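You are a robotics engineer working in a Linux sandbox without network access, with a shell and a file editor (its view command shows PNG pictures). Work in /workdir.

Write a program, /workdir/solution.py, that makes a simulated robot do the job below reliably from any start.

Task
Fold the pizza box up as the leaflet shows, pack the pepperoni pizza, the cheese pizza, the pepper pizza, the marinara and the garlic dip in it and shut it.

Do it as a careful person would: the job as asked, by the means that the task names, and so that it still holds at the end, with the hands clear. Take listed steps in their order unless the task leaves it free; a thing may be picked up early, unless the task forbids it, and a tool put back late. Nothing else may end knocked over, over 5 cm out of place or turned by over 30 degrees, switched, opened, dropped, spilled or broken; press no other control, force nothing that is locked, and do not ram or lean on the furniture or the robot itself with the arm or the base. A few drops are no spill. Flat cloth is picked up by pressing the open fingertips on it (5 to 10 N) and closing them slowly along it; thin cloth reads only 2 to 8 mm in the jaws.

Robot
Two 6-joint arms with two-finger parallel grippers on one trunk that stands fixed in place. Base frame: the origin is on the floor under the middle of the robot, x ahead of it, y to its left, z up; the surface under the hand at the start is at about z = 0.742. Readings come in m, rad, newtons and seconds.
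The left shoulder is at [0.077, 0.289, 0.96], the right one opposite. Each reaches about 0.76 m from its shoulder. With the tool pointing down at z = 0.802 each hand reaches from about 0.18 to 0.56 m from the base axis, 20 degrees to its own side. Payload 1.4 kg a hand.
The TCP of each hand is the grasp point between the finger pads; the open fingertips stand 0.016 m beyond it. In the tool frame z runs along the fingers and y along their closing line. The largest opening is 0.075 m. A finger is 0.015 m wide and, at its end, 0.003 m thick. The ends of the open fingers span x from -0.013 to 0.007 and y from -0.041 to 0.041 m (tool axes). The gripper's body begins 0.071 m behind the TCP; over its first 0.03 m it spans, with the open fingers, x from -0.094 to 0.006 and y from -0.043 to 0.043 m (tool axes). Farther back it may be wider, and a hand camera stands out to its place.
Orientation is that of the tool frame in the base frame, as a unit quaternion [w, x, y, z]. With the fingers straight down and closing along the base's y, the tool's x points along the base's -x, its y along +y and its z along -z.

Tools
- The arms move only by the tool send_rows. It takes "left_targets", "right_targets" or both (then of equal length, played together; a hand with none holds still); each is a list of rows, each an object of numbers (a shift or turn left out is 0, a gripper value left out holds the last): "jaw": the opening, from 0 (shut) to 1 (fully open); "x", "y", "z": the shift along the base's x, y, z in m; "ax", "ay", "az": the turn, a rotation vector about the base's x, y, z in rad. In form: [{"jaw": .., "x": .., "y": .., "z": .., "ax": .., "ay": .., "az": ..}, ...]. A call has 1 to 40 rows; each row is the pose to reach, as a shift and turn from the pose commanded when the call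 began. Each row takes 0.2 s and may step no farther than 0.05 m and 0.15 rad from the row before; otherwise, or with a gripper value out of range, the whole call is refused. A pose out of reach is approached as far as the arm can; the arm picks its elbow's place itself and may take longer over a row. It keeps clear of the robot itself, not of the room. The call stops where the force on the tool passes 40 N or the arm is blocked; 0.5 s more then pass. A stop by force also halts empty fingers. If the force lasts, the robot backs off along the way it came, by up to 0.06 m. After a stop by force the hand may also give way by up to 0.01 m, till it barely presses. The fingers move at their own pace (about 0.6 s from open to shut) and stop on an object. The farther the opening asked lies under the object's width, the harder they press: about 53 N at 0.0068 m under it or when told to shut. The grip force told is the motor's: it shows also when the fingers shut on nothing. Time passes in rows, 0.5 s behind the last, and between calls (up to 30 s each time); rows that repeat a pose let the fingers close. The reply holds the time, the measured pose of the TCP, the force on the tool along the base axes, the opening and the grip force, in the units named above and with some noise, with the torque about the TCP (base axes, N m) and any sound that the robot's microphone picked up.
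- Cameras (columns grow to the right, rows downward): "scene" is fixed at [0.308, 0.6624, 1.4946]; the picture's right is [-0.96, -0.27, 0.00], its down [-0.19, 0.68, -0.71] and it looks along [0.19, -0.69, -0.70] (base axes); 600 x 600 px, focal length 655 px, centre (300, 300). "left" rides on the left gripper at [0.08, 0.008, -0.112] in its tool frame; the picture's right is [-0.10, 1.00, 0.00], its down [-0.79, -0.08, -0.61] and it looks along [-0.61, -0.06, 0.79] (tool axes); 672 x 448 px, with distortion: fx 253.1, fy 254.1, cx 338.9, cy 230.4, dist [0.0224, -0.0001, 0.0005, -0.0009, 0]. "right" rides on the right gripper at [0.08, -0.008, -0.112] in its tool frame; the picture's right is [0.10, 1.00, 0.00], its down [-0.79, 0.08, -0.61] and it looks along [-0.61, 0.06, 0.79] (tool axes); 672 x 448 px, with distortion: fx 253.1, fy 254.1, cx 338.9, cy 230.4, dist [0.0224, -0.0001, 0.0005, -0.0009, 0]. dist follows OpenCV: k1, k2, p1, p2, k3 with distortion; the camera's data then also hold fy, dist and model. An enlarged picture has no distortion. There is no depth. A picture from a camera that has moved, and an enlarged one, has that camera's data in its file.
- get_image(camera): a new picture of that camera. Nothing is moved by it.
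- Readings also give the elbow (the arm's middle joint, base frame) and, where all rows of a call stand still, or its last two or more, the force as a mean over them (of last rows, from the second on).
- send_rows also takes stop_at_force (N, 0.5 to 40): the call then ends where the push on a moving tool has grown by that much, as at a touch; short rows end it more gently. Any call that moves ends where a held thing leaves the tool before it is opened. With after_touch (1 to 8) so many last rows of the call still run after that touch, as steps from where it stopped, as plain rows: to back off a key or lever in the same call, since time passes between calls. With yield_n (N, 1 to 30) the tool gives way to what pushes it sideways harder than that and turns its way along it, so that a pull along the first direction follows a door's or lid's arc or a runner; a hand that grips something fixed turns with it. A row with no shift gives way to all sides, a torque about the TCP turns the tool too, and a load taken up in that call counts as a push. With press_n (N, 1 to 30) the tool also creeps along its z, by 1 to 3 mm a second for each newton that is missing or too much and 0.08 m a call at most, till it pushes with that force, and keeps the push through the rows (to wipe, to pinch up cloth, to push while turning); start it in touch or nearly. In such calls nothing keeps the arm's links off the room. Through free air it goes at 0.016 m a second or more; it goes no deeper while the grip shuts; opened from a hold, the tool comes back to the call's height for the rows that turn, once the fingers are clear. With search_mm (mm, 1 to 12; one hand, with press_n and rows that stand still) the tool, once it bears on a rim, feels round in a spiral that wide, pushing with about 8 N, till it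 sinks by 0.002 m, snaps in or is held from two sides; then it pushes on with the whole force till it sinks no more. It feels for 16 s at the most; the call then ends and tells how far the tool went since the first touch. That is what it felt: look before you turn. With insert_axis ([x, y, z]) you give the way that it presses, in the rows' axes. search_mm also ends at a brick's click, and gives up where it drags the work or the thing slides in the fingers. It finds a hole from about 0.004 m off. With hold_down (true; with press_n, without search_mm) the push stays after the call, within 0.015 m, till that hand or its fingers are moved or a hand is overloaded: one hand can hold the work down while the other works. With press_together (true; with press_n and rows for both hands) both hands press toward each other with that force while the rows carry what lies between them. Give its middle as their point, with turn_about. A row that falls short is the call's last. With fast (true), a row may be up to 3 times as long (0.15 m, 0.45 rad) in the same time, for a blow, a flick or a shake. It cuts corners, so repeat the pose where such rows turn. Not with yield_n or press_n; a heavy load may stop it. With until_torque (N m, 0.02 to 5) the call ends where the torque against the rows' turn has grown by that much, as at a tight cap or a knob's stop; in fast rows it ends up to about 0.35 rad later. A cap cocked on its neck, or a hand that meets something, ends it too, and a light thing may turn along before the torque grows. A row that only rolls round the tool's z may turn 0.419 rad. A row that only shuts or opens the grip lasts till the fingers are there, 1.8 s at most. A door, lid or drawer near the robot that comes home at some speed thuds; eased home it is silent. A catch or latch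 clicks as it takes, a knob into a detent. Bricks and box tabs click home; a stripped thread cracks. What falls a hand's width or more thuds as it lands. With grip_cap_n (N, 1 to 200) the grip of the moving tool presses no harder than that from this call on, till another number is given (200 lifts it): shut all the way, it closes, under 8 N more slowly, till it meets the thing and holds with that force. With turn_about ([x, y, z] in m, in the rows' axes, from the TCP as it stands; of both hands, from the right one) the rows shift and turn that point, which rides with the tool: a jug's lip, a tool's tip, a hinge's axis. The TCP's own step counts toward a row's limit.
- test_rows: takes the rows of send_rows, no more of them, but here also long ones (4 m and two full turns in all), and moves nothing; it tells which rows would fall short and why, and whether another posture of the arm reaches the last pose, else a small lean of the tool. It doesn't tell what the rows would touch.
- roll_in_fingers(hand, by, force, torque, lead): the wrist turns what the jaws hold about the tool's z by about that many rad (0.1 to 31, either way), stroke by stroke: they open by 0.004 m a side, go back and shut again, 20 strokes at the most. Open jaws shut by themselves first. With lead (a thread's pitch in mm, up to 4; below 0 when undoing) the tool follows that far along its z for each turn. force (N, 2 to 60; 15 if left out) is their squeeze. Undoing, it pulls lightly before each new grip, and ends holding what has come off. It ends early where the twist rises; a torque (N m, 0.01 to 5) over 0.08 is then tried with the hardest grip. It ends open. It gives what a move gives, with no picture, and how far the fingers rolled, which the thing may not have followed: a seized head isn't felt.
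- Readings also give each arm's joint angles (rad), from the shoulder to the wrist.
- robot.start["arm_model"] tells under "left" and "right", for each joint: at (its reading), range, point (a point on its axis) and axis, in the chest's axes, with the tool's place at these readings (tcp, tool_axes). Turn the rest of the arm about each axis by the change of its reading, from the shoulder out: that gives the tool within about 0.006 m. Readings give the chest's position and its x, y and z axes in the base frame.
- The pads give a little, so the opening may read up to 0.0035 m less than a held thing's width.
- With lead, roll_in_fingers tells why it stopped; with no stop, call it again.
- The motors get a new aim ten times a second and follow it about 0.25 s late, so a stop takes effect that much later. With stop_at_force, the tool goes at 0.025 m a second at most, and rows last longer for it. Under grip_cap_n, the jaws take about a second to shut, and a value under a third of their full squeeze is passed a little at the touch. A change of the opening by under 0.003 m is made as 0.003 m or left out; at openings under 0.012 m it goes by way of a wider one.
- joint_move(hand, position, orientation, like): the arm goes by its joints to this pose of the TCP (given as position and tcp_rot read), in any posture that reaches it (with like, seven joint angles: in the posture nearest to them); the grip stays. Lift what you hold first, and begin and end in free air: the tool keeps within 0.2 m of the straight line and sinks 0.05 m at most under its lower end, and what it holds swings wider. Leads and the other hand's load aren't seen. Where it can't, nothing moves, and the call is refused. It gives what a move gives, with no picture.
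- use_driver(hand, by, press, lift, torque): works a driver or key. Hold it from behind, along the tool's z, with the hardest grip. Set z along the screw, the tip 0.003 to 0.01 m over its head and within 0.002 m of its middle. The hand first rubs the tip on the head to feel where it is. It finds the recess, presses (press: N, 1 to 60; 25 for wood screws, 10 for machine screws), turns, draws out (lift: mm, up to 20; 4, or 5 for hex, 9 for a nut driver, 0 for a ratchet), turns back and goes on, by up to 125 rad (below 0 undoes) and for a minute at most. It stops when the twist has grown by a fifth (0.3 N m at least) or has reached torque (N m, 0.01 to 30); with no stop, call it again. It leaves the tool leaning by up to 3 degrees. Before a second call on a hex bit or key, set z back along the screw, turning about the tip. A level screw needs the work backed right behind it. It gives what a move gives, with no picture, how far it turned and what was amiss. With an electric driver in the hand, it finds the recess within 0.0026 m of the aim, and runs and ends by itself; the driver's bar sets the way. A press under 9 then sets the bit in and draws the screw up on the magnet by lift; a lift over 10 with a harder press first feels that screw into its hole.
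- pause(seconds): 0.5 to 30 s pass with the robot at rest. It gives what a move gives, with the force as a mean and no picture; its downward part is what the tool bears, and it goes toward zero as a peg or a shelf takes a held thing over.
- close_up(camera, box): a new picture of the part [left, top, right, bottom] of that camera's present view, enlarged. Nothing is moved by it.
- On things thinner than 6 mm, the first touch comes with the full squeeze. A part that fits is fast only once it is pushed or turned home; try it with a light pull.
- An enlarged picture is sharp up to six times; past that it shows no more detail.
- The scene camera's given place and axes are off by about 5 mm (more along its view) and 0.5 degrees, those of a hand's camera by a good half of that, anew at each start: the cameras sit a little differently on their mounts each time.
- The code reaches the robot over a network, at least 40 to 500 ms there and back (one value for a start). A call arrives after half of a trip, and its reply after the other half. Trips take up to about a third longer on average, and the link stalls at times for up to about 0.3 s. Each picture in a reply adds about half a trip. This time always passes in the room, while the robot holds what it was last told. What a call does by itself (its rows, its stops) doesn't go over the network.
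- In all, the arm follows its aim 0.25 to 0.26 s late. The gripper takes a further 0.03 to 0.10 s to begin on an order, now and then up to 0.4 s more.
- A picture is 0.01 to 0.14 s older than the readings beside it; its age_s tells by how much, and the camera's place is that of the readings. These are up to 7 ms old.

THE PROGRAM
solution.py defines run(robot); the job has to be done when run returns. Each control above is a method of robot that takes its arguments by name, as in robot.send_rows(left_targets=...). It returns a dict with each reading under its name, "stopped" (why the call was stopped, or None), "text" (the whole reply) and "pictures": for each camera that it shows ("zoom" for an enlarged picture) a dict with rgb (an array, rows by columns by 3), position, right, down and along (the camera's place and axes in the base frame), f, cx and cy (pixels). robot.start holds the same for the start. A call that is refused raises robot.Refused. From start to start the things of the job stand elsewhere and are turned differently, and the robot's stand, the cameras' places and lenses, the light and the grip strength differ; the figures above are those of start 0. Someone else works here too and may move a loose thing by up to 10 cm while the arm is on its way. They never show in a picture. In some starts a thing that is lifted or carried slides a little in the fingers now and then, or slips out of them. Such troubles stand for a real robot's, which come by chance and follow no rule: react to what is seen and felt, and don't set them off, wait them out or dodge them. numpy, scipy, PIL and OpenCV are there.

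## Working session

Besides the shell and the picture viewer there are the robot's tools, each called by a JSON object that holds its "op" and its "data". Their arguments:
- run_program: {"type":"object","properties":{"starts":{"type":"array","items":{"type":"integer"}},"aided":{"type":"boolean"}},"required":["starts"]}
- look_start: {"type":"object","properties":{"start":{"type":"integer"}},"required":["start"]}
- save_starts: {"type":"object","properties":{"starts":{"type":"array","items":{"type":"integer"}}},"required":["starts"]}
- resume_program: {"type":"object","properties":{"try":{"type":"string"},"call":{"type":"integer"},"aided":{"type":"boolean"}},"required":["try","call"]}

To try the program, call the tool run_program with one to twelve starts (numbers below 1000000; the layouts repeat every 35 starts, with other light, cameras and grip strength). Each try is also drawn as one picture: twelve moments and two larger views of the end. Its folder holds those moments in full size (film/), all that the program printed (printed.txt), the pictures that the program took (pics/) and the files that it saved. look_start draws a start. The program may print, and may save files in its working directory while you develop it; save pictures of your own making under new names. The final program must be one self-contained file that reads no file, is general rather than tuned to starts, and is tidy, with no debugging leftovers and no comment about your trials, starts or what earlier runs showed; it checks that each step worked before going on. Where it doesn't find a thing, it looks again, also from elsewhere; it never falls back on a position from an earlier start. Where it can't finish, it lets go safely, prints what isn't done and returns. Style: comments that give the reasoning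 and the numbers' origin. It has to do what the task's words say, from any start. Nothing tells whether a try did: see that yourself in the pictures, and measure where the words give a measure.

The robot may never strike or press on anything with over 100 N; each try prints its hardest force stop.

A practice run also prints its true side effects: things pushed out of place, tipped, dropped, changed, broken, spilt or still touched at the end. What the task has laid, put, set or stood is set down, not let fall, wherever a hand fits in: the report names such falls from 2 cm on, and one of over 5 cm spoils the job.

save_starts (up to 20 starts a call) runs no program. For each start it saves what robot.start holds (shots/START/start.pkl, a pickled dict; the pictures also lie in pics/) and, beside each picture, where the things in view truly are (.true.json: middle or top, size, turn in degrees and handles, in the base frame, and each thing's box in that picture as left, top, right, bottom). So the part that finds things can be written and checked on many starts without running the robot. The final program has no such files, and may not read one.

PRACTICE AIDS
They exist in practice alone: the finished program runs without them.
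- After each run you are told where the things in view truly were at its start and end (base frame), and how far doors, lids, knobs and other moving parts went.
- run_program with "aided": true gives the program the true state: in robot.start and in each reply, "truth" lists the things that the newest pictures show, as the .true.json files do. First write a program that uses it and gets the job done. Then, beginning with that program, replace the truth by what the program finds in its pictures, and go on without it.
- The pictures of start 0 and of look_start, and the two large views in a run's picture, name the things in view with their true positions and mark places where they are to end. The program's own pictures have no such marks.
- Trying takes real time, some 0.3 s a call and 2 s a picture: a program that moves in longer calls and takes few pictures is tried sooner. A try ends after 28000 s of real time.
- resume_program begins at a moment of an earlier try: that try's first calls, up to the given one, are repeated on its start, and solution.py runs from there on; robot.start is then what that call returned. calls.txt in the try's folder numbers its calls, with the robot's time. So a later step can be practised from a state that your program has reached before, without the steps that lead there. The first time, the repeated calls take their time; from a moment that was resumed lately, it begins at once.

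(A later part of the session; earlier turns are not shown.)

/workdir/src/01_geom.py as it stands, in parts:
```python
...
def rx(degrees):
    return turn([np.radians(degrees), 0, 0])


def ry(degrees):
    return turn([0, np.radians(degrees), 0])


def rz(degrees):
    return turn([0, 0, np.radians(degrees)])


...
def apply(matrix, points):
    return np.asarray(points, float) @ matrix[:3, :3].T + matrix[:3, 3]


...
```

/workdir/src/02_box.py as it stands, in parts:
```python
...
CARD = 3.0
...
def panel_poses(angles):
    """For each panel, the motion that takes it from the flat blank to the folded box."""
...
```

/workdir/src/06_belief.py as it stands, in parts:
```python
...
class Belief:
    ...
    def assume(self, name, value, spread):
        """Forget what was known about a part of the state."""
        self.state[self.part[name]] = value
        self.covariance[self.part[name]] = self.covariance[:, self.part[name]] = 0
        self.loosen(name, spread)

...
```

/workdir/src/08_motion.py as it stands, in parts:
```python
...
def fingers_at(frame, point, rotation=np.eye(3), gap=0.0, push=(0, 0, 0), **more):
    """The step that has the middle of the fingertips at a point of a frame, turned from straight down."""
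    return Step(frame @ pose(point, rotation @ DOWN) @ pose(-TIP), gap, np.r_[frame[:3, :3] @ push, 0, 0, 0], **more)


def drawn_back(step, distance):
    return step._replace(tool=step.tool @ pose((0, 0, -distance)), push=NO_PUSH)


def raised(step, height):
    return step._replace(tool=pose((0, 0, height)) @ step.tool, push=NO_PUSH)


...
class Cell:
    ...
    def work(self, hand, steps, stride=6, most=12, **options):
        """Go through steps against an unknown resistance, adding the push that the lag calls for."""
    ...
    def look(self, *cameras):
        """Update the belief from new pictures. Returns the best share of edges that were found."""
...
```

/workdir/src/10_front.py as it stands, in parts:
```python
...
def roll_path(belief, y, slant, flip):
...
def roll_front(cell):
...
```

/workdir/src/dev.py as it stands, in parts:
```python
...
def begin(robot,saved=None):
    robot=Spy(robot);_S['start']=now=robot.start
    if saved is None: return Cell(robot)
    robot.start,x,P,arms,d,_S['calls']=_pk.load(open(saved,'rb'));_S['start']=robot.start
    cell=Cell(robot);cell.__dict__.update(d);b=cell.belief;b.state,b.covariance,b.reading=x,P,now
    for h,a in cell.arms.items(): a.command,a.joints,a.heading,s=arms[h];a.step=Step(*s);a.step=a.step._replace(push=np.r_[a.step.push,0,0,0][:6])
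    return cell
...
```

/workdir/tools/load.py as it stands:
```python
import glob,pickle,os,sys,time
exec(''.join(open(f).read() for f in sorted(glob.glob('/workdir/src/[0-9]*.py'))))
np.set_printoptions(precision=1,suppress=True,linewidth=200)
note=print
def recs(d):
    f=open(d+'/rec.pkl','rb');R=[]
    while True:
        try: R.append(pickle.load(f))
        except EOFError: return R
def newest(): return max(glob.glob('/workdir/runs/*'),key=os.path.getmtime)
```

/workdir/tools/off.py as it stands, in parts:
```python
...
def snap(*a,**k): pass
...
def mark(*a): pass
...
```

```bash
cd /workdir && cat src/09_fold.py src/10_front.py src/dev.py exp.py mk dry last tools/off.py
```

```text
# ---------------------------------------------------------------------------------------------
# Folding. A crease takes about 0.15 N m. Pushed with a fingertip, that bends the soft arm by
# centimetres; turned in a pinch, by a degree. So flaps are pinched wherever the wrist allows.
# ---------------------------------------------------------------------------------------------

def leaning(bearing, lean):
    """The turn that swings the fingertips from straight down toward a bearing."""
    return rz(bearing) @ ry(-lean) @ rz(-bearing)


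def view_from(cell, hand, point, heading):
    """Hover with the fingertips at a point of the box, turned about that way, and look."""
    box = cell.belief.box
    away = apply(box, point) - cell.arms[hand].chain.points[0]
    bearing = np.degrees(np.arctan2(away[1], away[0])) - cell.belief["box"][5]
    steps = {(lean, twist): fingers_at(box, point, leaning(bearing, lean) @ rz(heading + twist), OPEN)
             for lean in (10, 25, 40, 55) for twist in (0, -30, 30)}
    cell.go(hand, Planner(cell, hand).best(((lean + abs(twist)) / 20, [step], step) for (lean, twist), step in steps.items())[1])
    view = cell.picture(hand)
    cell.belief.see_fingertips(view)
    return cell.belief.see_box(view)


def survey(cell):
    """Find the blank, and by it the errors of both arms and all cameras."""
    belief = cell.belief
    belief.state[belief.part["box"][[0, 1, 5]]] = find_blank(belief, cell.scene)
    belief.see_box(cell.scene)
    cell.lane = belief.box
    for hand in HANDS:
        belief.see_fingertips(View(hand, cell.robot.start["pictures"][hand]))
    cell.park("right")
    for point, heading in (((0, 90, 110), -20), ((-20, 90, 60), 25), ((60, 60, 70), -70)):
        view_from(cell, "left", point, heading)
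    cell.park("left")
    for point, heading in (((0, -60, 110), 10), ((20, -70, 70), -30), ((0, 50, 70), 70)):
        view_from(cell, "right", point, heading)
    cell.lane = belief.box


def prise_path(belief, name, width, tilt, along, lean, flip):
    """One fingertip pins the blank, the other pad catches a flap's edge, and the hand tips over."""
    frame = belief.box @ crease_frame(name, along)
    gap, spare, force = OPEN - 1, 6, 24
    pin = gap - spare - width

    def step(angle, span, push, **more):
        middle = np.array([0, -pin, CARD / 2 + 5.5 * sin(abs(lean))]) + rx(angle) @ (0, span / 2, 0)
        return fingers_at(frame, middle, rx(angle) @ ry(lean) @ rz(flip), span, (0, 0, -push), **more)

    def span(angle):    # from the pinning tip to the flap's edge
        return pin * cos(angle) + np.sqrt(width ** 2 - (pin * sin(angle)) ** 2) - 4

    # The outer tip has to reach the table, a card's thickness lower, and to bear on it a little.
    down = [raised(step(-5.5, gap, 0), 25), step(-5.5, gap, 0), step(-5.5, gap, force)]
    catch = [step(-5, span(0), force, squeeze=True)]
    lift = [step(angle, span(angle), force, squeeze=True) for angle in np.linspace(0, tilt, 4)]
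    leave = [step(tilt, gap, force / 2), step(tilt, gap, 0), raised(step(tilt, gap, 0), 25)]
    return down, catch, lift, leave


def prise(cell, name, width, tilt, places):
    """Bend a flap that lies flat far enough for a finger to get at its edge."""
    belief = cell.belief
    options = [(abs(along) / 30 + abs(lean) / 4 + less / 3, partial(prise_path, belief, name, width, tilt - less, along, lean, flip))
               for along, lean, flip, less in itertools.product(places, (0, -12, 12), (0, 180), (0, 8, 15))]
    hand, (down, catch, lift, leave) = cell.reach_for(options, touching=(name, PANELS[name][0]))
    cell.move(hand, down, speed=50)
    cell.move(hand, catch, speed=20, rest=4, grip_cap_n=13)
    show(cell,hand,'caught')
    cell.move(hand, lift, speed=100)
    show(cell,hand,'lifted')
    cell.move(hand, leave, speed=80)
    belief.box_may_slide(5)
    belief.assume(name, 20, 10)
    cell.look(hand)


Grip = namedtuple("Grip", "along radius slant flip depth skew")


def pinch_step(belief, name, grip, folds, skew=0.0, spare=0.0):
    """The hand on a panel, with the creases at these angles.

    The fingers cross the panel's edge at (along, radius) of its crease's frame and reach that
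    depth over it, slanted in its plane from square to the crease. With a skew the panel stands
    across the jaws: its edge on the outer pad, and the inner fingertip on its face.
    """
    frame = (belief.panels(folds)[name] @ crease_frame(name, grip.along)
             @ pose((0, grip.radius, -CARD / 2), rx(skew - 90) @ ry(grip.slant)))
    gap = grip.depth * cos(grip.slant) * np.tan(np.radians(skew)) + CARD / cos(skew)
    return fingers_at(frame, (0, -gap / 2, -grip.depth), rz(grip.flip), min(gap + spare, OPEN),
                      squeeze=not spare, folds=folds)


def spaced(first, last, spacing=15):
    return np.linspace(first, last, 2 + int(abs(last - first) / spacing))


def fold_path(belief, name, grip, farthest, others, weight_at=None):
    first, final = belief[name], 0.64 * farthest - 3

    def step(angle, skew=0.0):
        step = pinch_step(belief, name, grip, {**others, name: angle}, skew)
        return step if weight_at is None else bearing_on(step, apply(belief.box, weight_at), (0, 0, -8))

    around = pinch_step(belief, name, grip, {}, grip.skew, 18)
    shut = pinch_step(belief, name, grip, {}, grip.skew)
    upright = [step(first + grip.skew - skew, skew) for skew in spaced(grip.skew, 0)[1:]]
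    over = [step(angle) for angle in spaced(first + grip.skew, farthest)[1:]]
    back = [step(angle) for angle in spaced(farthest, final)[1:]]
    free = pinch_step(belief, name, grip, {name: final}, spare=30)
    return ([drawn_back(around, grip.depth + 20), around], [shut] + upright, over,
            back + [raised(back[-1], 0), free, drawn_back(free, grip.depth + 20)])


def fold(cell, name, options, enough, grip_force=25):
    """Pinch a flap and bend it beyond its place. If it went far enough, hold it while the crease sets."""
    belief = cell.belief
    hand, (near, upright, over, leave) = cell.reach_for(options, touching=[name])
    cell.move(hand, near, speed=60)
    cell.move(hand, upright[:1], rest=2, grip_cap_n=grip_force)
    cell.move(hand, upright[1:], speed=50, rest=2)
    cell.move(hand, over, speed=90)
    show(cell,hand,'over')
    if over[-1].folds[name] >= enough:
        cell.wait(30)
    cell.move(hand, leave, speed=90)
    belief.box_may_slide(6)
    for crease, angle in leave[-1].folds.items():
        belief.assume(crease, angle, 12 if crease == name else 7)
    if name.endswith("ear"):
        belief.loosen(PANELS[name][0], 2)
    cell.look(hand)


def fold_flap(cell, name, farthest, places):
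    belief = cell.belief
    prise(cell, name, width_of(name), 40, places)
    depth = np.clip(width_of(name) * sin(belief[name]) - 2, 10, 20)
    options = [(abs(along) / 30 + abs(slant) / 8 + abs(lean) / 8,
                partial(fold_path, belief, name, Grip(along, width_of(name), slant, flip, depth, max(0, 90 - lean - belief[name])), farthest, {}))
               for along, slant, flip, lean in itertools.product(places, (0, -15, 15, -28, 28), (0, 180), (0, 8))]
    fold(cell, name, options, 0)


def fold_ear(cell, name):
    belief = cell.belief
    wall = PANELS[name][0]
    up = np.sign(crease_frame(name)[1, 0] * crease_frame(name)[1, 3])    # the way along the crease to the top edge
    for _ in range(3):
        if belief[name] > 68:
            return
        options = [(abs(slant) / 8 + less / 3,
                    partial(fold_path, belief, name, Grip(up * 22, 40, up * 90 + slant, flip, 23, 0), 138 - less,
                            {wall: min(belief[wall], 85)}, crease_frame(wall)[:3, 3]))
                   for slant, flip, less in itertools.product((0, -15, 15), (0, 180), (0, 10, 25, 45, 60))]
        fold(cell, name, options, 125, grip_force=45)


def carry_path(belief, wall, grip, stages):
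    """Hold the box by a wall and take it through these poses and crease angles."""
    around = pinch_step(belief, wall, grip, {}, spare=20)
    held = [pinch_step(belief, wall, grip, stage) for stage in [{}, *stages]]
    free = pinch_step(belief, wall, grip, stages[-1], spare=20)
    return [drawn_back(around, grip.depth + 20), around], held, [free, drawn_back(free, grip.depth + 20)]


def place_in_lane(cell, x):
    """The box's pose on its first line, with its middle this far ahead of the robot."""
    place = cell.lane @ pose(((x - cell.lane[0, 3]) / cell.lane[0, 0], 0, 0))
    place[2, 3] = cell.belief["box"][2]
    return place


def slide_path(belief, wall, grip, goal):
    return carry_path(belief, wall, grip, [{"box": between(belief.box, goal, share)} for share in (0.5, 1)])


def slide_box(cell, x):
    belief, goal = cell.belief, place_in_lane(cell, x)
    options = [(abs(along - 40) / 30 + abs(slant) / 15, partial(slide_path, belief, wall, Grip(s * along, WALL, slant, flip, 25, 0), goal))
               for (wall, s), along, slant, flip in itertools.product(zip(HANDS, (1, -1)), (0, -35, 35), (0, -15, 15, -30, 30), (0, 180))]
    hand, (near, held, leave) = cell.reach_for(options, touching=HANDS)
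    cell.move(hand, near, speed=60)
    cell.move(hand, held[:1], rest=2, grip_cap_n=50)
    cell.move(hand, held[1:] + leave, speed=80)
    belief.state[belief.part["box"][[0, 1, 5]]] = *goal[:2, 3], np.degrees(rotvec(goal[:3, :3])[2])
    belief.box_may_slide(6)
    cell.look(hand)


def tipped(box, crease, angle):
    """The box's pose when it is tipped over one of the base's creases."""
    frame = crease_frame(crease)
    return box @ about(frame[:3, 3], -np.radians(angle) * frame[:3, 0])


def tip_path(belief, wall, grip, crease, farthest):
    first, final = belief[crease], 0.64 * farthest - 13
    stages = [{"box": tipped(belief.box, crease, angle), crease: max(angle, first)} for angle in spaced(0, farthest)[1:]]
    stages += [{"box": tipped(belief.box, crease, angle), crease: max(angle, final)} for angle in spaced(farthest, 0)[1:]]
    return carry_path(belief, wall, grip, stages)


def tip_box(cell, crease, farthest):
    """Tip the box by a side wall, so that the table bends the panels beyond a crease."""
    belief = cell.belief
    options = [(abs(along) / 30 + abs(slant) / 15 + less / 3,
                partial(tip_path, belief, wall, Grip(along, WALL, slant, flip, 28, 0), crease, farthest - less))
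               for wall, along, slant, flip, less in itertools.product(HANDS, (0, -35, 35), (0, -15, 15, -30, 30), (0, 180), (0, 10, 20))]
    hand, (near, held, leave) = cell.reach_for(options, touching=HANDS)
    cell.move(hand, near, speed=60)
    cell.move(hand, held[:1], rest=2, grip_cap_n=50)
    n=len(held)//2+1
    cell.move(hand, held[1:n], speed=80);show(cell,hand,'tipped');snap(cell,r=250)
    cell.move(hand, held[n:] + leave, speed=80)
    belief.box_may_slide(8)
    belief.assume(crease, leave[-1].folds[crease], 10)
    cell.look(hand)


def hold(cell, hand, spots, work, force=15):
    """Press a flat panel on the table, as far as can be from the steps of the other hand's work."""
    belief, box = cell.belief, cell.belief.box
    flat = [name for name, frame in belief.panels({}).items() if frame[2, 2] > 0.99]
    planner = Planner(cell, hand, flat, [belief.joints_for(OTHER[hand], step.tool) for step in work[::3]])
    options = []
    for spot, bearing, lean, heading in itertools.product(spots, range(-180, 180, 30), (15, 30, 45, 58), (-90, 0, 90)):
        step = fingers_at(box, (*spot, CARD / 2), rz(bearing) @ ry(-lean) @ rz(heading))
        step = raised(step, box[2, 3] + CARD / 2 - apply(step.tool, hand_points(0))[:, 2].min())
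        options.append((lean / 20, [step, raised(step, 25)], step))
    cost, step = planner.best(options, wanted=10)
    if step is None:
        raise Trouble(f"the {hand} hand finds no place to hold the box")
    note('hold',hand,f'{cost:.1f}',apply(inverse(box)@step.tool,TIP),step.tool[:3,2])
    cell.park(OTHER[hand])
    cell.go(hand, raised(step, 25))
    cell.move(hand, [step, bearing_on(step, apply(step.tool, TIP), (0, 0, -force))], speed=50)


def let_go(cell, hand):
    step = raised(cell.arms[hand].aimed(), 0)
    cell.move(hand, [step, raised(step, 25)], speed=50)


def hook_inner_wall(cell):
    belief = cell.belief
    skew = 90 - belief["front"] - belief["top"] - belief["inner"]
    options = [(abs(along) / 15 + abs(slant) / 10 + less / 4,
                partial(fold_path, belief, "inner", Grip(along, width_of("inner"), slant, flip, 17 / cos(slant), skew), 95 - less, {}))
               for along, slant, flip, less in itertools.product((0, -15, 15), (0, -15, 15, -28, 28), (0, 180), (0, 10, 20))]
    fold(cell, "inner", options, 180)


def roll_path(belief, y, slant, flip):
    radius = 28

    def step(angles, lean, spare, force, off=0, **more):
        """The finger on the lid's side pushes the inner wall on; the other one backs the front wall."""
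        folds = dict(zip(("front", "top", "inner"), angles))
        panels = panel_poses({**belief.angles, **folds})
        point = apply(panels["inner"], (-132.5 - radius, y, -CARD / 2 - off))
        ridge = apply(panels["top"], [(-125.8, y, -CARD / 2), (-132.5, y, -CARD / 2)])
        across = ry(lean)[:, 0]
        gap = max(((point - ridge) @ across).max() + spare, 0)
        return fingers_at(belief.box, point - across * gap / 2, ry(lean) @ rx(slant) @ rz(90 + flip), gap,
                          force * panels["inner"][:3, 2], folds=folds, **more)

    now = np.array([belief["front"], belief["top"], belief["inner"]])
    behind = step(now, -20, -20, 0, off=15)
    near = [raised(behind, 45), behind]
    rise = [step(angles, -20, -20, 2) for angles in np.linspace(now, (55, 2, now[2] + 15), 3)]
    over = [step((70, 3, 75), -25, 15, 3), step((80, 4, 90), -25, 15, 4), step((83, 5, 95), -22, 1, 4)]
    down = [step((86, 8, 110), -10, 0, 4), step((88, 20, 115), -4, 0, 4), step((88, 45, 105), -2, 0, 4)]
    shut = [step((89, 90, 90), -2, 0, 0, squeeze=True)]
    free = shut[0]._replace(gap=35, squeeze=False)
    return near, rise + over + down, shut, [free, drawn_back(free, 55)]


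def roll_front(cell):
    belief = cell.belief
    options = [(abs(y) / 15 + abs(slant) / 10, partial(roll_path, belief, y, slant, flip))
               for y, slant, flip in itertools.product((0, 15), (0, -12, -24, -36, -45), (0, 180))]
    hand, make = cell.choose(options, ("inner", "top", "front"), ["left"])
    hold(cell, OTHER[hand], [(110, -70), (150, -70), (200, -105)], [step for part in make() for step in part])
    cell.go(hand, make()[0][0])
    belief.box_may_slide(3)
    cell.look(hand)
    near, roll, shut, leave = make()
    cell.move(hand, near, speed=60)
    cell.work(hand, roll, grip_cap_n=45);snap(cell,cam=hand);mark(cell,'down')
    cell.move(hand, shut, speed=30, rest=4, grip_cap_n=45);show(cell,hand,'shut');snap(cell,cam=hand);mark(cell,'shut')
    cell.move(hand, leave, speed=60);snap(cell,cam=hand)

# ======================= development only =======================
import pickle as _pk, os as _os, time as _time
np.set_printoptions(precision=1,suppress=True,linewidth=220)
_log=open('log.txt','w'); _S={'n':0,'calls':0,'truth':{},'cell':None}
def note(*a):
    _log.write(' '.join(f'{x:.2f}' if isinstance(x,(float,np.floating)) else str(x) for x in a)+'\n');_log.flush()
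_N={'left side':'left','right side':'right','front wall':'front','wall top':'top','inner wall':'inner','back wall':'back','left lid wing':'left flap','right lid wing':'right flap','front flap':'lip','lid flap':'lip'}
def _sh(n): return {'left':'L','right':'R'}.get(n,''.join(w[0] for w in n.split()) if ' ' in n else n)
class Spy:
    def __init__(s,r): s._r=r; s.start=r.start; s.Refused=r.Refused; s._t(r.start)
    def _t(s,r):
        _S['truth']={_N.get(n:=x['name'].replace('pizza box ',''),n):x for x in r.get('truth',[])}
    def __getattr__(s,n):
        def f(**k):
            r=getattr(s._r,n)(**k);_S['calls']+=1;s._t(r)
            for l in r['text'].split('\n'):
                if any(w in l for w in('sound','click','heard','thud','left the','slip','reach','stopped')): note('  TEXT',l)
            return r
        return f
def truth(full=False):
    T=_S['truth'];b=T.get('pizza box')
    now={_sh(k):(f"{v['now']:.0f}" if abs(v['now'])>2.5 else '0') for k,v in sorted(T.items()) if 'now' in v}
    if b: now['box']='(%.0f %.0f %.0f y%.0f t%.0f)'%(*np.array(b['centre'])*1000,b['yaw']+90,b['tilt'])
    old=_S.setdefault('told',{});out=' '.join(f'{k}={v}' for k,v in now.items() if old.get(k,'0')!=v or(full and v!='0'));old.update(now)
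    return 'T '+out if out else ''
def est(b): return f"E {b['box'][[0,1,2,5]]} "+' '.join(f'{_sh(k)}={b[k]:.0f}'+'?'*(k in b.vague()) for k in sorted(CREASES) if abs(b[k])>2.5)
def show(cell,h,t='',finger=0):
    b=cell.belief;a=cell.arms[h];want=apply(inverse(b.box)@a.step.tool,TIP+(0,finger*a.step.gap/2,0));r=b.reading
    note(f"#{_S['calls']} {t} {h[0]} tip",cell.tip(h,finger),'err',cell.tip(h,finger)-want,'F',np.array(r[h+'_ft_force']),f"gap {b.gap(h):.1f}/{r[h+'_finger_force']:.0f}",truth())
_see=Belief.see_box
def _see_box(self,view):
    t=_time.process_time();pre=(self.state.copy(),self.covariance.copy(),self.reading);q=_see(self,view);n=f"{_S['calls']:03}_{view.camera}"
    note(f"  look {n} q={q:.2f}",est(self),truth(True))
    im=view.rgb[...,::-1].copy();l=self.outline(view,np.arange(len(EDGE_POINT)),self.robot_solids(view.camera))
    for p,s in zip(l.pixels,self.support(view,l)): cv2.circle(im,(int(p[0]*8),int(p[1]*8)),7,(255,0,0) if s>.5 else (0,0,255),-1,cv2.LINE_AA,3)
    cv2.imwrite(f'fit_{n}.jpg',im)
    return q
Belief.see_box=_see_box
def snap(cell,p=(0,0,20),r=130,cam='scene'):
    v=cell.close_up(apply(cell.belief.box,p),r) if cam=='scene' else cell.picture(cam)
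    cv2.imwrite(f"snap_{_S['calls']:03}.jpg",v.rgb[...,::-1]);note('  snap',_S['calls'],truth())
def mark(cell,name):
    cell.belief.reading=cell.robot.pause(seconds=.5)
    d={k:v for k,v in cell.__dict__.items() if k not in('robot','belief','arms','scene')}
    _pk.dump((_S['start'],cell.belief.state,cell.belief.covariance,{h:(a.command,a.joints,a.heading,tuple(a.step)) for h,a in cell.arms.items()},d,_S['calls']),open(f'mark_{name}.pkl','wb'))
    note('MARK',name,'call',_S['calls'],'t',cell.belief.reading['time'])
def begin(robot,saved=None):
    robot=Spy(robot);_S['start']=now=robot.start
    if saved is None: return Cell(robot)
    robot.start,x,P,arms,d,_S['calls']=_pk.load(open(saved,'rb'));_S['start']=robot.start
    cell=Cell(robot);cell.__dict__.update(d);b=cell.belief;b.state,b.covariance,b.reading=x,P,now
    for h,a in cell.arms.items(): a.command,a.joints,a.heading,s=arms[h];a.step=Step(*s);a.step=a.step._replace(push=np.r_[a.step.push,0,0,0][:6])
    return cell
def zoomtip(cell,h,box=(270,140,410,233)):
    im=cell.robot.close_up(camera=h,box=list(box))['pictures']['zoom']['rgb'];cv2.imwrite(f"snap_{_S['calls']:03}.jpg",np.asarray(im)[...,::-1])
def brief(a):
    if isinstance(a,dict): return '{'+' '.join(f'{_sh(k)}:{brief(v)}' for k,v in a.items())+'}'
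    if isinstance(a,(tuple,list)): return '('+' '.join(map(brief,a))+')'
    if isinstance(a,np.ndarray): return brief(list(a[:3,3] if a.ndim>1 else a))
    return f'{a:.0f}' if isinstance(a,(float,np.floating)) else str(a)[:30]
def guarded(f):
    def run(robot):
        try: f(robot)
        except Exception:
            import traceback;note(traceback.format_exc()[-700:])
    return run
@guarded
def run(robot):
    cell=begin(robot,'/workdir/m.pkl');b=cell.belief
    hook_inner_wall(cell);mark(cell,'hook')
    roll_front(cell);mark(cell,'roll')
#!/bin/bash
# mk exp.py : builds a development solution.py
cd /workdir; cat src/[0-9]*.py src/dev.py ${1:-exp.py} > solution.py; python3 -c "import ast;ast.parse(open('solution.py').read())"
#!/bin/bash
# dry : runs exp.py offline from m.pkl
cd /workdir; python3 -c "
exec(open('tools/off.py').read())
guarded=lambda f:f
begin=lambda r,f=None:resumed(f)
exec(open('exp.py').read());run(None)" 2>&1 | grep -v '^    [a-z~^]\|^  File\|^      '
#!/bin/bash
# last [cols scale glob...] : prints the newest run's log and makes v/m.png
cd /workdir; d=$(ls -dt runs/* | head -1); echo $d; grep -v "^out of reach" $d/log.txt | cut -c1-200 | head -${N:-70}; grep -c "^out of reach" $d/log.txt; cat $d/printed.txt; rm -f v/m.png
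if [ -n "$1" ]; then c=$1; s=$2; shift 2; python3 tools/mont.py v/m.png $c $s $(for g in "$@"; do ls $d/$g; done); fi
exec(open('/workdir/tools/load.py').read())
import json,copy
def show(*a,**k): pass
_d=open('/workdir/src/dev.py').read();exec(_d[_d.index('def brief'):_d.index('def guarded')]);_sh=str
def snap(*a,**k): pass
class Fake:
    """Ideal kinematics, no physics."""
    class Refused(Exception): pass
    def __init__(s,n):
        s.start=pickle.load(open(f'/workdir/shots/{n}/start.pkl','rb'));s.r={k:v for k,v in s.start.items() if k!='pictures'};s.r['stopped']=None;s.r['text']='';s.t=0
    def send_rows(s,**k):
        s.r=dict(s.r)
        for h in HANDS:
            rows=k.get(h+'_targets')
            if rows:
                s.t+=.2*len(rows)+.5
                P=read_pose(s.r,h);w=rows[-1]
                s.r[h+'_position']=list(P[:3,3]/1000+[w['x'],w['y'],w['z']])
                x,y,z,q=Rotation.from_matrix(turn([w['ax'],w['ay'],w['az']])@P[:3,:3]).as_quat();s.r[h+'_tcp_rot']=[q,x,y,z]
                s.r[h+'_finger_gap']=max(w['jaw']*.075,.0025)
        return s.r
    def pause(s,seconds): s.t+=seconds;return s.r
def true_things(n):
    T={}
    for c in('scene','left','right'):
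        for x in json.load(open(f'/workdir/shots/{n}/pics/000_{c}.true.json'))['things']: T[x['name']]=x
    return T
def fake(n,x=None,**angles):
    cell=Cell(Fake(n));b=cell.belief;t=true_things(n)['pizza box']
    b.state[b.part['box']]=[*np.array(t['centre'])*1000,0,0,t['yaw']+90]
    cell.lane=b.box
    if x is not None: b.state[b.part['box'][:3]]=apply(b.box,((x-b['box'][0])/b.box[0,0],0,0))
    for k,v in angles.items(): b.state[b.part[k.replace('_',' ')]]=v
    cell.look=lambda *a:1.0
    return cell
from scipy.spatial import HalfspaceIntersection
from scipy.optimize import linprog
_V={}
def verts(pl):
    k=pl.tobytes()
    if k not in _V:
        r=linprog([0,0,0,-1],A_ub=np.c_[pl[:,:3],np.ones(len(pl))],b_ub=-pl[:,3],bounds=[(None,None)]*4)
        _V[k]=HalfspaceIntersection(pl,r.x[:3]).intersections
    return _V[k]
def draw(cell,steps={},folds={},zoom=0.55,centre=(380,-50,850),views=('top','side'),size=400):
    """steps: hand -> Step"""
    b=cell.belief;S=[]
    for h,col in(('left',(60,160,60)),('right',(200,90,60))):
        st=steps.get(h) or cell.arms[h].aimed();folds={**folds,**st.folds}
        S+=[(f,p,col) for f,p in hand_solids(st.tool,st.gap)+link_solids(*b.chains[h].forward(b.joints_for(h,st.tool))[1:])]
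    S+=[(b.box@f,p,(200,200,200)) for f,p in zip(panel_poses({**b.angles,**folds}).values(),PANEL_SOLIDS)]
    S+=[(np.eye(4),block((0,-400,745),(145,400,865)),(90,90,90))]
    out=[]
    for v in views:
        R={'top':np.array([[1,0,0],[0,-1,0],[0,0,1.]]),'side':np.array([[1,0,0],[0,0,-1],[0,-1,0.]])@b.box[:3,:3].T,'front':np.array([[0,-1,0],[0,0,-1],[-1,0,0.]])@b.box[:3,:3].T}[v]
        im=np.full((size,size,3),255,np.uint8)
        P=[((apply(f,verts(p))-centre)@R.T*zoom+size/2,c) for f,p,c in S]
        for q,c in sorted(P,key=lambda e:e[0][:,2].mean()):
            h=cv2.convexHull(np.int32(q[:,:2]*4));o=im.copy();cv2.fillConvexPoly(o,h,c,cv2.LINE_AA,2);im=cv2.addWeighted(o,.5,im,.5,0);cv2.polylines(im,[h],True,(0,0,0),1,cv2.LINE_AA,2)
        out.append(im)
    return np.vstack(out)
def mark(*a): pass
def resumed(f='/workdir/m.pkl'):
    start,x,P,arms,d,_=pickle.load(open(f,'rb'))
    r=Fake(0);r.start=start;r.r={k:v for k,v in start.items() if k!='pictures'};r.r['stopped']=None
    cell=Cell(r);cell.__dict__.update(d);b=cell.belief;b.state,b.covariance=x,P
    for h,a in cell.arms.items():
        a.command,a.joints,a.heading,s=arms[h];a.step=Step(*s);a.step=a.step._replace(push=np.r_[a.step.push,0,0,0][:6])
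        r.r[h+'_position']=list(a.command[:3,3]/1000);x_,y,z,q=Rotation.from_matrix(a.command[:3,:3]).as_quat();r.r[h+'_tcp_rot']=[q,x_,y,z]
    b.reading=r.r;cell.look=lambda *a:1.0
    return cell
def why(P,steps):
    out=[]
    for s in steps:
        j=P.belief.joints_for(P.hand,s.tool);pts=apply(s.tool,hand_points(s.gap));_,_,e,w,m,_=P.chain.forward(j)[1];L=np.r_[np.linspace(e,w,6),[m]]
        tp,ed=P.card(s.folds);lim=np.degrees(np.minimum(j-P.chain.limits[:,0],P.chain.limits[:,1]-j));lim[2]=(np.degrees(j[2])-14)/3
        out.append((lim.min(),lim.argmin()+1,min(P.TRUNK(pts),P.TRUNK(L)-45),min(P.other(pts)-15,P.other(L)-60),min(tp(pts),distance_to(hand_solids(s.tool,s.gap))(ed)),P.clutter(pts)))
    o=np.array(out);k=o.argmin(0)
    return f'room {o[k[0],0]:.0f}(J{o[k[0],1]:.0f}@{k[0]}) '+' '.join(f'{n} {o[k[i],i]:.0f}@{k[i]}' for i,n in((2,'trunk'),(3,'other'),(4,'card'),(5,'clutter')))+f' /{len(steps)}'
_choose=Cell.choose
def _choose2(self,options,touching=(),hands=HANDS):
    options=list(options)
    try:
        h,m=_choose(self,options,touching,hands)
        if VERB: print('  >',why(Planner(self,h,touching,[self.belief.joints_for(OTHER[h],self.parking(OTHER[h]).tool)]),[s for p in m() for s in p]))
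        self.chosen=h,m
        return h,m
    except Trouble:
        if VERB:
          for h in hands:
            P=Planner(self,h,touching,[self.belief.joints_for(OTHER[h],self.parking(OTHER[h]).tool)])
            R=sorted(((-min(P.chain.room(self.belief.joints_for(h,s.tool)) for p in m() for s in p),i) for i,(d,m) in enumerate(options)))
            for _,i in R[:3]: m=options[i][1];print('  no:',h,brief(m.args[1:]),why(P,[s for p in m() for s in p]))
        raise
Cell.choose=_choose2;VERB=True
def film(cell,hand,steps,k=5,**kw):
    cv2.imwrite('/workdir/v/m.png',np.hstack([draw(cell,{hand:steps[i]},**kw) for i in np.linspace(0,len(steps)-1,k).round().astype(int)]))
Arm.lag=lambda s:np.zeros(3)
```

```bash
cd /workdir && N=90 ./last 3 0.6 'snap_*.jpg'; ls runs/028_start10 runs/028_start10/film; ls v
```

```text
runs/028_start10
chose right 23.6 fold_path (inner (0 47 0 0 17 65) 95 {})
  look 135_right q=0.76 E [ 409.7 -152.5  736.6   -3.7] front=26 L=79 lbe=81 lfe=74 R=80 rbe=75 rfe=82 T front=25 L=78 lbe=81 lfe=76 R=80 rfe=81 box=(410 -156 737 y-4 t0)
#139 over r tip [-111.2   -1.    53.2] err [ 0.7 -1.   3.3] F [-2.  -1.4  1.5] gap 2.4/29 T front=29 inner=80 lfe=75 top=11 box=(408 -156 737 y-4 t0)
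  look 141_right q=0.65 E [ 413.2 -154.   736.6   -4. ] front=25 inner=30 L=79 lbe=81 lfe=74 R=80 rbe=75 rfe=82 T front=18 inner=39 L=78 lbe=81 lfe=75 R=80 rfe=81 top=0 box=(413 -158 737 y-4 t0)
MARK hook call 142 t 489.90
chose left 5.4 roll_path (0 -12 180)
hold right 18.6 [150.  -70.    2.6] [ 0.3  0.4 -0.9]
  look 146_left q=0.62 E [ 413.9 -155.7  737.1   -3.8] front=25 inner=29 L=79 lbe=81 lfe=74 R=80 rbe=75 rfe=83 T front=18 inner=39 lfe=75 rbe=75 rfe=81 box=(413 -158 737 y-4 t0)
#151 work [ 1.1 -0.8  0.2] l tip [-143.1    1.2   47.4] err [1.5 1.2 1.5] F [-0.3  0.4  0.9] gap 0.0/38 T front=22 inner=44
#157 work [ 1.1 -0.9  0. ] l tip [-128.3   -0.5   61.6] err [-1.8 -0.5 -1.7] F [-2.3  2.1  0.9] gap 0.0/38 T front=30 inner=48 top=3 box=(413 -158 738 y-4 t1)
#163 work [ 2.3 -0.1 -0.2] l tip [-103.3    0.1   75.4] err [1.1 0.1 1.6] F [-3.5  3.   0. ] gap 0.0/37 T front=47 inner=56 lfe=76 top=5 box=(413 -158 740 y-4 t2)
#167 work [ 2.6 -0.4 -3.2] l tip [-92.4   0.2  59.6] err [0.4 0.2 0.2] F [-1.5  0.2  3.1] gap 44.4/0 T front=71 inner=70 lfe=84 rfe=84 top=9 box=(413 -158 737 y-4 t0)
#170 work [ 1.  -0.4 -4.8] l tip [-76.8  -0.1  52.8] err [ 1.9 -0.1  2.8] F [-1.6  2.7  6.1] gap 44.5/1 T front=84 inner=76 lfe=92 rfe=88 top=10
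#175 work [-0.3 -0.8 -6.6] l tip [-66.8  -0.6  52.8] err [ 2.1 -0.6  2.8] F [0.2 2.9 6.5] gap 31.2/1 T front=89 inner=79 lfe=100 rfe=90
#181 work [ -0.8  -1.6 -12.3] l tip [-65.6  -1.8  51.6] err [ 1.  -1.8  8.1] F [-0.8  2.1 13.2] gap 28.3/1 T front=91 inner=84 lfe=102 rfe=92
#187 work [ -1.3  -1.9 -14.7] l tip [-66.3  -3.   49.4] err [ 0.4 -3.  12.6] F [-1.2  2.5 18.6] gap 24.8/10 T inner=96 lfe=101 rfe=91 top=7
#193 work [ -1.5  -1.6 -13.8] l tip [-68.7  -3.3  48.7] err [-0.7 -3.3 17.8] F [-1.1  4.3 18.7] gap 22.1/5 T front=90 inner=103 lfe=90 rfe=90
  snap 194 
MARK down call 195 t 549.60
#196 shut l tip [-69.7  -2.4  51.4] err [ 2.8 -2.4 30.1] F [-1.6  1.6  5. ] gap 12.0/44 T inner=116 top=6
  snap 197 
MARK shut call 198 t 553.20
  snap 200 T front=70 inner=83 lfe=86 rfe=85 top=4
MARK roll call 201 t 556.90
0
runs/028_start10:
calls.txt
film
film.png
fit_135_right.jpg
fit_141_right.jpg
fit_146_left.jpg
log.txt
mark_down.pkl
mark_hook.pkl
mark_roll.pkl
mark_shut.pkl
pics
printed.txt
snap_194.jpg
snap_197.jpg
snap_200.jpg
solution.py

runs/028_start10/film:
00_467s.png
01_467s.png
02_497s.png
03_497s.png
04_497s.png
05_523s.png
06_523s.png
07_552s.png
08_552s.png
09_552s.png
10_557s.png
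11_557s.png
cal_fit.pkl
f10_00.png
f10_01.png
f10_02.png
f10_03.png
f10_04.png
f10_05.png
f10_06.png
f10_07.png
f10_08.png
f10_09.png
f10_10.png
f10_11.png
f10_12.png
f10_13.png
f10_14.png
f10_15.png
f10_16.png
f10_17.png
f10_18.png
f10_19.png
f10_20.png
f10_21.png
f10_22.png
f10_23.png
f10_24.png
f10_25.png
f10_26.png
f10_27.png
f10_28.png
f10_29.png
f10_30.png
f10_31.png
f10_32.png
f17_00.png
f17_01.png
f17_02.png
f17_03.png
f17_04.png
f17_05.png
f17_06.png
f17_07.png
f17_08.png
f17_09.png
f17_10.png
f17_11.png
f17_12.png
f17_13.png
f17_14.png
f17_15.png
f17_16.png
f17_17.png
f17_18.png
f17_19.png
f17_20.png
f17_21.png
f17_22.png
f17_23.png
f17_24.png
f17_25.png
f17_26.png
f17_27.png
f17_28.png
f17_29.png
f17_30.png
f17_31.png
f17_32.png
f3_00.png
f3_01.png
f3_02.png
f3_03.png
f3_04.png
f3_05.png
f3_06.png
f3_07.png
f3_08.png
f3_09.png
f3_10.png
f3_11.png
f3_12.png
f3_13.png
f3_14.png
f3_15.png
f3_16.png
f3_17.png
f3_18.png
f3_19.png
f3_20.png
f3_21.png
f3_22.png
f3_23.png
f3_24.png
f3_25.png
f3_26.png
f3_27.png
f3_28.png
f3_29.png
f3_30.png
f3_31.png
f3_32.png
m.png
r009.png
r010.png
r011.png
```

View /workdir/start0/pics/000_scene.png

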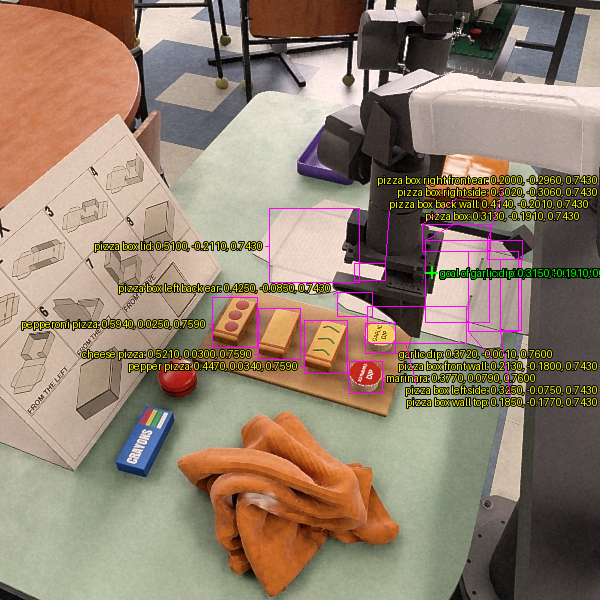

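View /workdir/v/m.png

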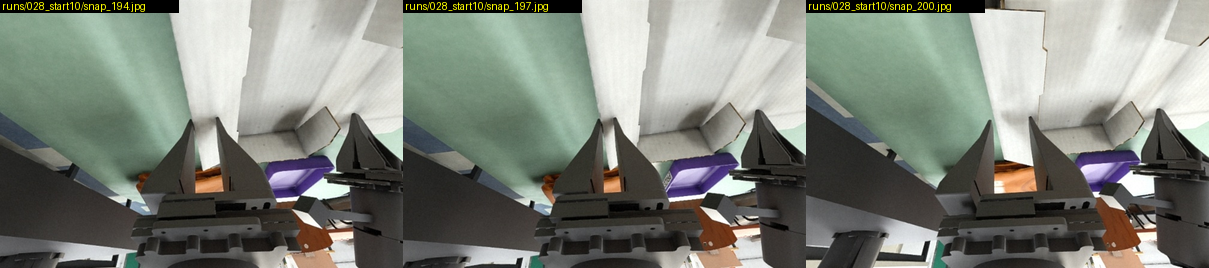

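View /workdir/runs/028_start10/film/07_552s.png

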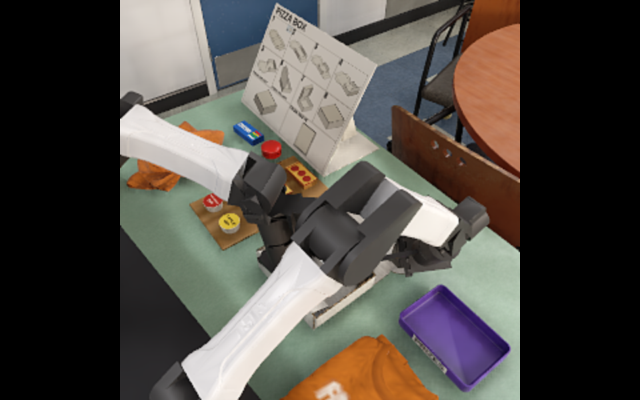

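```bash
cd /workdir && python3 - <<'E'
s=open('src/10_front.py').read()
a=s.index('def roll_path');b=s.index('def roll_front')
s=s[:a]+'''def roll_path(belief, y, slant, flip):
    radius = 36

    def step(angles, lean, spare, force, off=0, **more):
        """The finger on the lid's side pushes the inner wall on; the other one backs the front wall."""
        folds = dict(zip(("front", "top", "inner"), angles))
        panels = panel_poses({**belief.angles, **folds})
        point = apply(panels["inner"], (-132.5 - radius, y, -CARD / 2 - off))
        ridge = apply(panels["top"], [(-125.8, y, -CARD / 2), (-132.5, y, -CARD / 2)])
        across = ry(lean)[:, 0]
        gap = max(((point - ridge) @ across).max() + spare, 0)
        return fingers_at(belief.box, point - across * gap / 2, ry(lean) @ rx(slant) @ rz(90 + flip), gap,
                          force * panels["inner"][:3, 2], folds=folds, **more)

    now = np.array([belief["front"], belief["top"], belief["inner"]])
    behind = step(now, -20, -20, 0, off=15)
    near = [raised(behind, 45), behind]
    rise = [step(angles, -20, -20, 2) for angles in np.linspace(now, (50, 5, now[2] + 18), 3)]
    over = [step((71, 9, 70), -22, 12, 3), step((84, 10, 76), -20, 12, 4), step((90, 10, 85), -12, 8, 6)]
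    down = [step((90, 10, 100), -5, 5, 7), step((90, 15, 110), 0, 2, 7), step((90, 35, 105), 0, 0, 7), step((90, 60, 95), 0, 0, 5)]
    shut = [step((89, 90, 90), 0, 0, 0, squeeze=True)]
    free = shut[0]._replace(gap=35, squeeze=False)
    return near, rise + over + down, shut, [free, drawn_back(free, 55)]


'''+s[b:]
s=s.replace("cell.work(hand, roll, grip_cap_n=45)","snap(cell);cell.work(hand, roll, most=18, grip_cap_n=45)")
open('src/10_front.py','w').write(s)
E
cp runs/028_start10/mark_hook.pkl m.pkl
cat > exp.py <<'E'
@guarded
def run(robot):
    cell=begin(robot,'/workdir/m.pkl');b=cell.belief
    b.assume('front',20,6);b.assume('inner',36,6);cell.look('right')
    roll_front(cell);mark(cell,'roll')
E
./dry; ./mk
```

```text
chose left 8.7 roll_path (0 -36 180)
  > room 22(J3@9) trunk 4@1 other 99@0 card 7@12 clutter 23@12 /15
hold right 0.8 [ 200.  -105.     2.9] [ 0.3 -0.  -1. ]
```

{"op": "resume_program", "data": {"try": "028_start10", "call": 142, "aided": true}}

```text
start 10: the program ran to its end; ended at 569 s after 70 calls; force stops 0; side effects: pz box front is still touched; pz box inner is still touched; pz box lid is still touched; picture: runs/029_start10/film.png
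truly, at the start (base frame, m): pizza box middle [0.381, -0.158, 0.737], turned -94.0 degrees; pepperoni pizza middle [0.582, 0.08, 0.753], turned -96.0 degrees; pizza box inside top [0.383, -0.158, 0.738], turned -94.0 degrees; cheese pizza middle [0.509, 0.088, 0.753], turned -94.0 degrees; pepper pizza middle [0.435, 0.096, 0.753], turned -97.0 degrees; marinara middle [0.368, 0.144, 0.754], turned -96.0 degrees; garlic dip middle [0.359, 0.065, 0.754], turned -96.0 degrees; orange t-shirt middle [0.399, 0.347, 0.762], its own corners (two of the hem, then the upper outer ends) [[0.416, 0.289, 0.741], [0.373, 0.32, 0.737], [0.434, 0.352, 0.736], [0.254, 0.362, 0.742]], the middle of its top edge [0.366, 0.391, 0.737], 20% lying open; pizza box left front ear middle [0.286, -0.036, 0.737], turned to -0.0 degrees (shut 90.0, open 0.0); pizza box wall top middle [0.252, -0.15, 0.737], turned to -0.0 degrees (shut 90.0, open 0.0); pizza box front wall middle [0.28, -0.152, 0.737], turned to -0.0 degrees (shut 90.0, open 0.0); pizza box inner wall middle [0.225, -0.148, 0.737], turned to 0.0 degrees (shut 90.0, open 0.0); wooden serving board middle [0.468, 0.093, 0.739], turned -96.0 degrees; pizza box left side middle [0.388, -0.042, 0.737], turned to 0.0 degrees (shut 90.0, open 0.0); pizza box right front ear middle [0.271, -0.268, 0.737], turned to -0.0 degrees (shut 90.0, open 0.0); yo-yo middle [0.592, 0.209, 0.751], turned -96.0 degrees
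truly, at the end (base frame, m): pizza box middle [0.402, -0.131, 0.764], turned -99.0 degrees; pepper pizza middle [0.435, 0.096, 0.753], turned -97.0 degrees; marinara middle [0.368, 0.144, 0.754], turned -96.0 degrees; garlic dip middle [0.359, 0.065, 0.754], turned -96.0 degrees; pizza box front wall middle [0.333, -0.121, 0.805], turned to 87.8 degrees (shut 90.0, open 0.0); pizza box inner wall middle [0.352, -0.124, 0.811], turned to 110.4 degrees (shut 90.0, open 0.0); pizza box wall top middle [0.339, -0.123, 0.831], turned to 35.3 degrees (shut 90.0, open 0.0); pizza box right lid wing middle [0.582, -0.264, 0.737], turned to 1.6 degrees (shut 90.0, open 0.0); pizza box left front ear middle [0.346, -0.059, 0.807], turned to 89.4 degrees (shut 90.0, open 0.0); pizza box right front ear middle [0.327, -0.184, 0.803], turned to 89.4 degrees (shut 90.0, open 0.0); pizza box right back ear middle [0.475, -0.209, 0.769], turned to 75.3 degrees (shut 90.0, open 0.0); pizza box lid middle [0.595, -0.159, 0.739], turned to 8.7 degrees (shut 90.0, open 0.0); pizza box back wall middle [0.5, -0.145, 0.743], turned to 3.9 degrees (shut 90.0, open 0.0); pizza box left side middle [0.421, -0.041, 0.79], turned to 87.6 degrees (shut 90.0, open 0.0); pizza box right side middle [0.394, -0.224, 0.785], turned to 87.6 degrees (shut 90.0, open 0.0); pizza box lid flap middle [0.686, -0.173, 0.739], turned to 0.0 degrees (shut 90.0, open 0.0)
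truly, parts that move: pizza box left front ear turns from 90 (shut) to 0 (open) degrees: -0 at the start, -0 to 104.8 on the way, 89.4 at the end; pizza box wall top turns from 90 (shut) to 0 (open) degrees: -0 at the start, -0 to 57.8 on the way, 35.3 at the end; pizza box front wall turns from 90 (shut) to 0 (open) degrees: -0 at the start, -0 to 92.4 on the way, 87.8 at the end; pizza box inner wall turns from 90 (shut) to 0 (open) degrees: 0 at the start, 0 to 128.4 on the way, 110.4 at the end; pizza box left side turns from 90 (shut) to 0 (open) degrees: 0 at the start, 0 to 87.6 on the way, 87.6 at the end; pizza box right front ear turns from 90 (shut) to 0 (open) degrees: -0 at the start, -0 to 101.6 on the way, 89.4 at the end; pizza box right back ear turns from 90 (shut) to 0 (open) degrees: 75.7 at the start, 75.3 to 75.7 on the way, 75.3 at the end; pizza box right side turns from 90 (shut) to 0 (open) degrees: 80 at the start, 80 to 87.6 on the way, 87.6 at the end
```

```bash
cd /workdir && ./last 4 0.5 'snap_*.jpg'
```

```text
runs/029_start10
  look 143_right q=0.74 E [ 413.2 -154.1  736.5   -3.9] front=20 inner=38 L=79 lbe=81 lfe=74 R=80 rbe=75 rfe=82 T front=18 inner=39 L=78 lbe=81 lfe=75 R=80 rfe=81 box=(413 -158 737 y-4 t0)
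chose left 8.4 roll_path (0 -36 180)
hold right 0.8 [150.  -70.    2.9] [ 0.1 -0.2 -1. ]
  look 147_left q=0.75 E [ 414.2 -155.8  737.1   -3.9] front=19 inner=38 L=79 lbe=81 lfe=74 R=80 rbe=75 rfe=82 T front=18 inner=39 lfe=75 rbe=75 rfe=81 box=(413 -158 737 y-4 t0)
  snap 149 
#155 work [ 0.4 -0.7  0.1] l tip [-146.6   -1.8   52.6] err [ 3.4 -1.8  4.7] F [ 0.5  0.2 -0.8] gap 0.0/38 T front=22 inner=43
#162 work [0.8 0.9 0.7] l tip [-128.9    0.7   65.4] err [-1.5  0.7 -2.3] F [-1.5  0.9 -0.3] gap 0.0/38 T front=30 inner=50 top=3 box=(413 -158 738 y-4 t1)
#169 work [ 2.5 -0.8 -0.9] l tip [-102.5    2.2   74.8] err [-0.3  2.2 -1.8] F [-3.5  1.5  1.4] gap 3.4/0 T front=50 inner=60 lfe=77 top=6
#173 work [ 1.6 -1.1 -2.4] l tip [-84.8   0.9  63. ] err [ 1.8  0.9 -0. ] F [-2.7  1.7  1.6] gap 49.9/0 T front=73 inner=74 lfe=84 rfe=85 top=9 box=(413 -158 737 y-4 t0)
#177 work [ 0.5 -1.4 -4. ] l tip [-69.6   0.2  55.5] err [0.7 0.2 0.9] F [-1.3  1.9  3.7] gap 50.1/0 T front=87 inner=76 lfe=97 rfe=89 top=10
#181 work [ 0.5 -2.9 -8.7] l tip [-63.7  -0.3  52.6] err [-1.5 -0.3  3.2] F [-3.3  4.4 10.5] gap 47.1/0 T front=92 inner=79 lfe=104 rfe=101
#187 work [  1.8  -6.5 -17. ] l tip [-63.1  -2.   49.5] err [-1.5 -2.   6.4] F [-4.3  6.2 19.3] gap 40.6/0 T inner=84 lfe=105 rfe=102 top=13
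  TEXT stopped in row 2 (left hand): the held thing left the tool; the commanded pose is now the measured one
#193 work [0. 0. 0.] l tip [-62.2  -3.9  13.3] err [0. 0. 0.] F [-0.6  0.3  0.1] gap 35.4/5 T front=90 inner=121 lfe=90 rfe=90 top=18
  TEXT stopped in row 2 (left hand): the held thing left the tool; the commanded pose is now the measured one
#198 work [-1.8  1.1 -2.8] l tip [-72.9   9.3   9.5] err [ -9.9   9.3 -18.7] F [ 3.4 -3.6 -1. ] gap 31.0/15 T inner=128 top=17 box=(405 -149 738 y-5 t1)
#204 work [1.1 0.5 6.2] l tip [-70.    1.7  19.6] err [-4.3  1.7 -1.1] F [ 0.2 -1.  -3.2] gap 24.1/10 T inner=126 lid=4 top=31 box=(408 -154 744 y-3 t3)
  snap 205 
MARK down call 206 t 560.80
#207 shut l tip [-76.    2.8   7.9] err [-3.   2.8 -5.6] F [-0.2  0.4 -0.2] gap 8.4/40 T front=91 inner=122 lid=0 top=58 box=(412 -154 738 y-4 t0)
  snap 208 
MARK shut call 209 t 565.20
  snap 211 T back=4 front=88 inner=110 lfe=89 lid=9 rfe=89 top=35 box=(402 -131 764 y-9 t13)
MARK roll call 212 t 569.00
0
```

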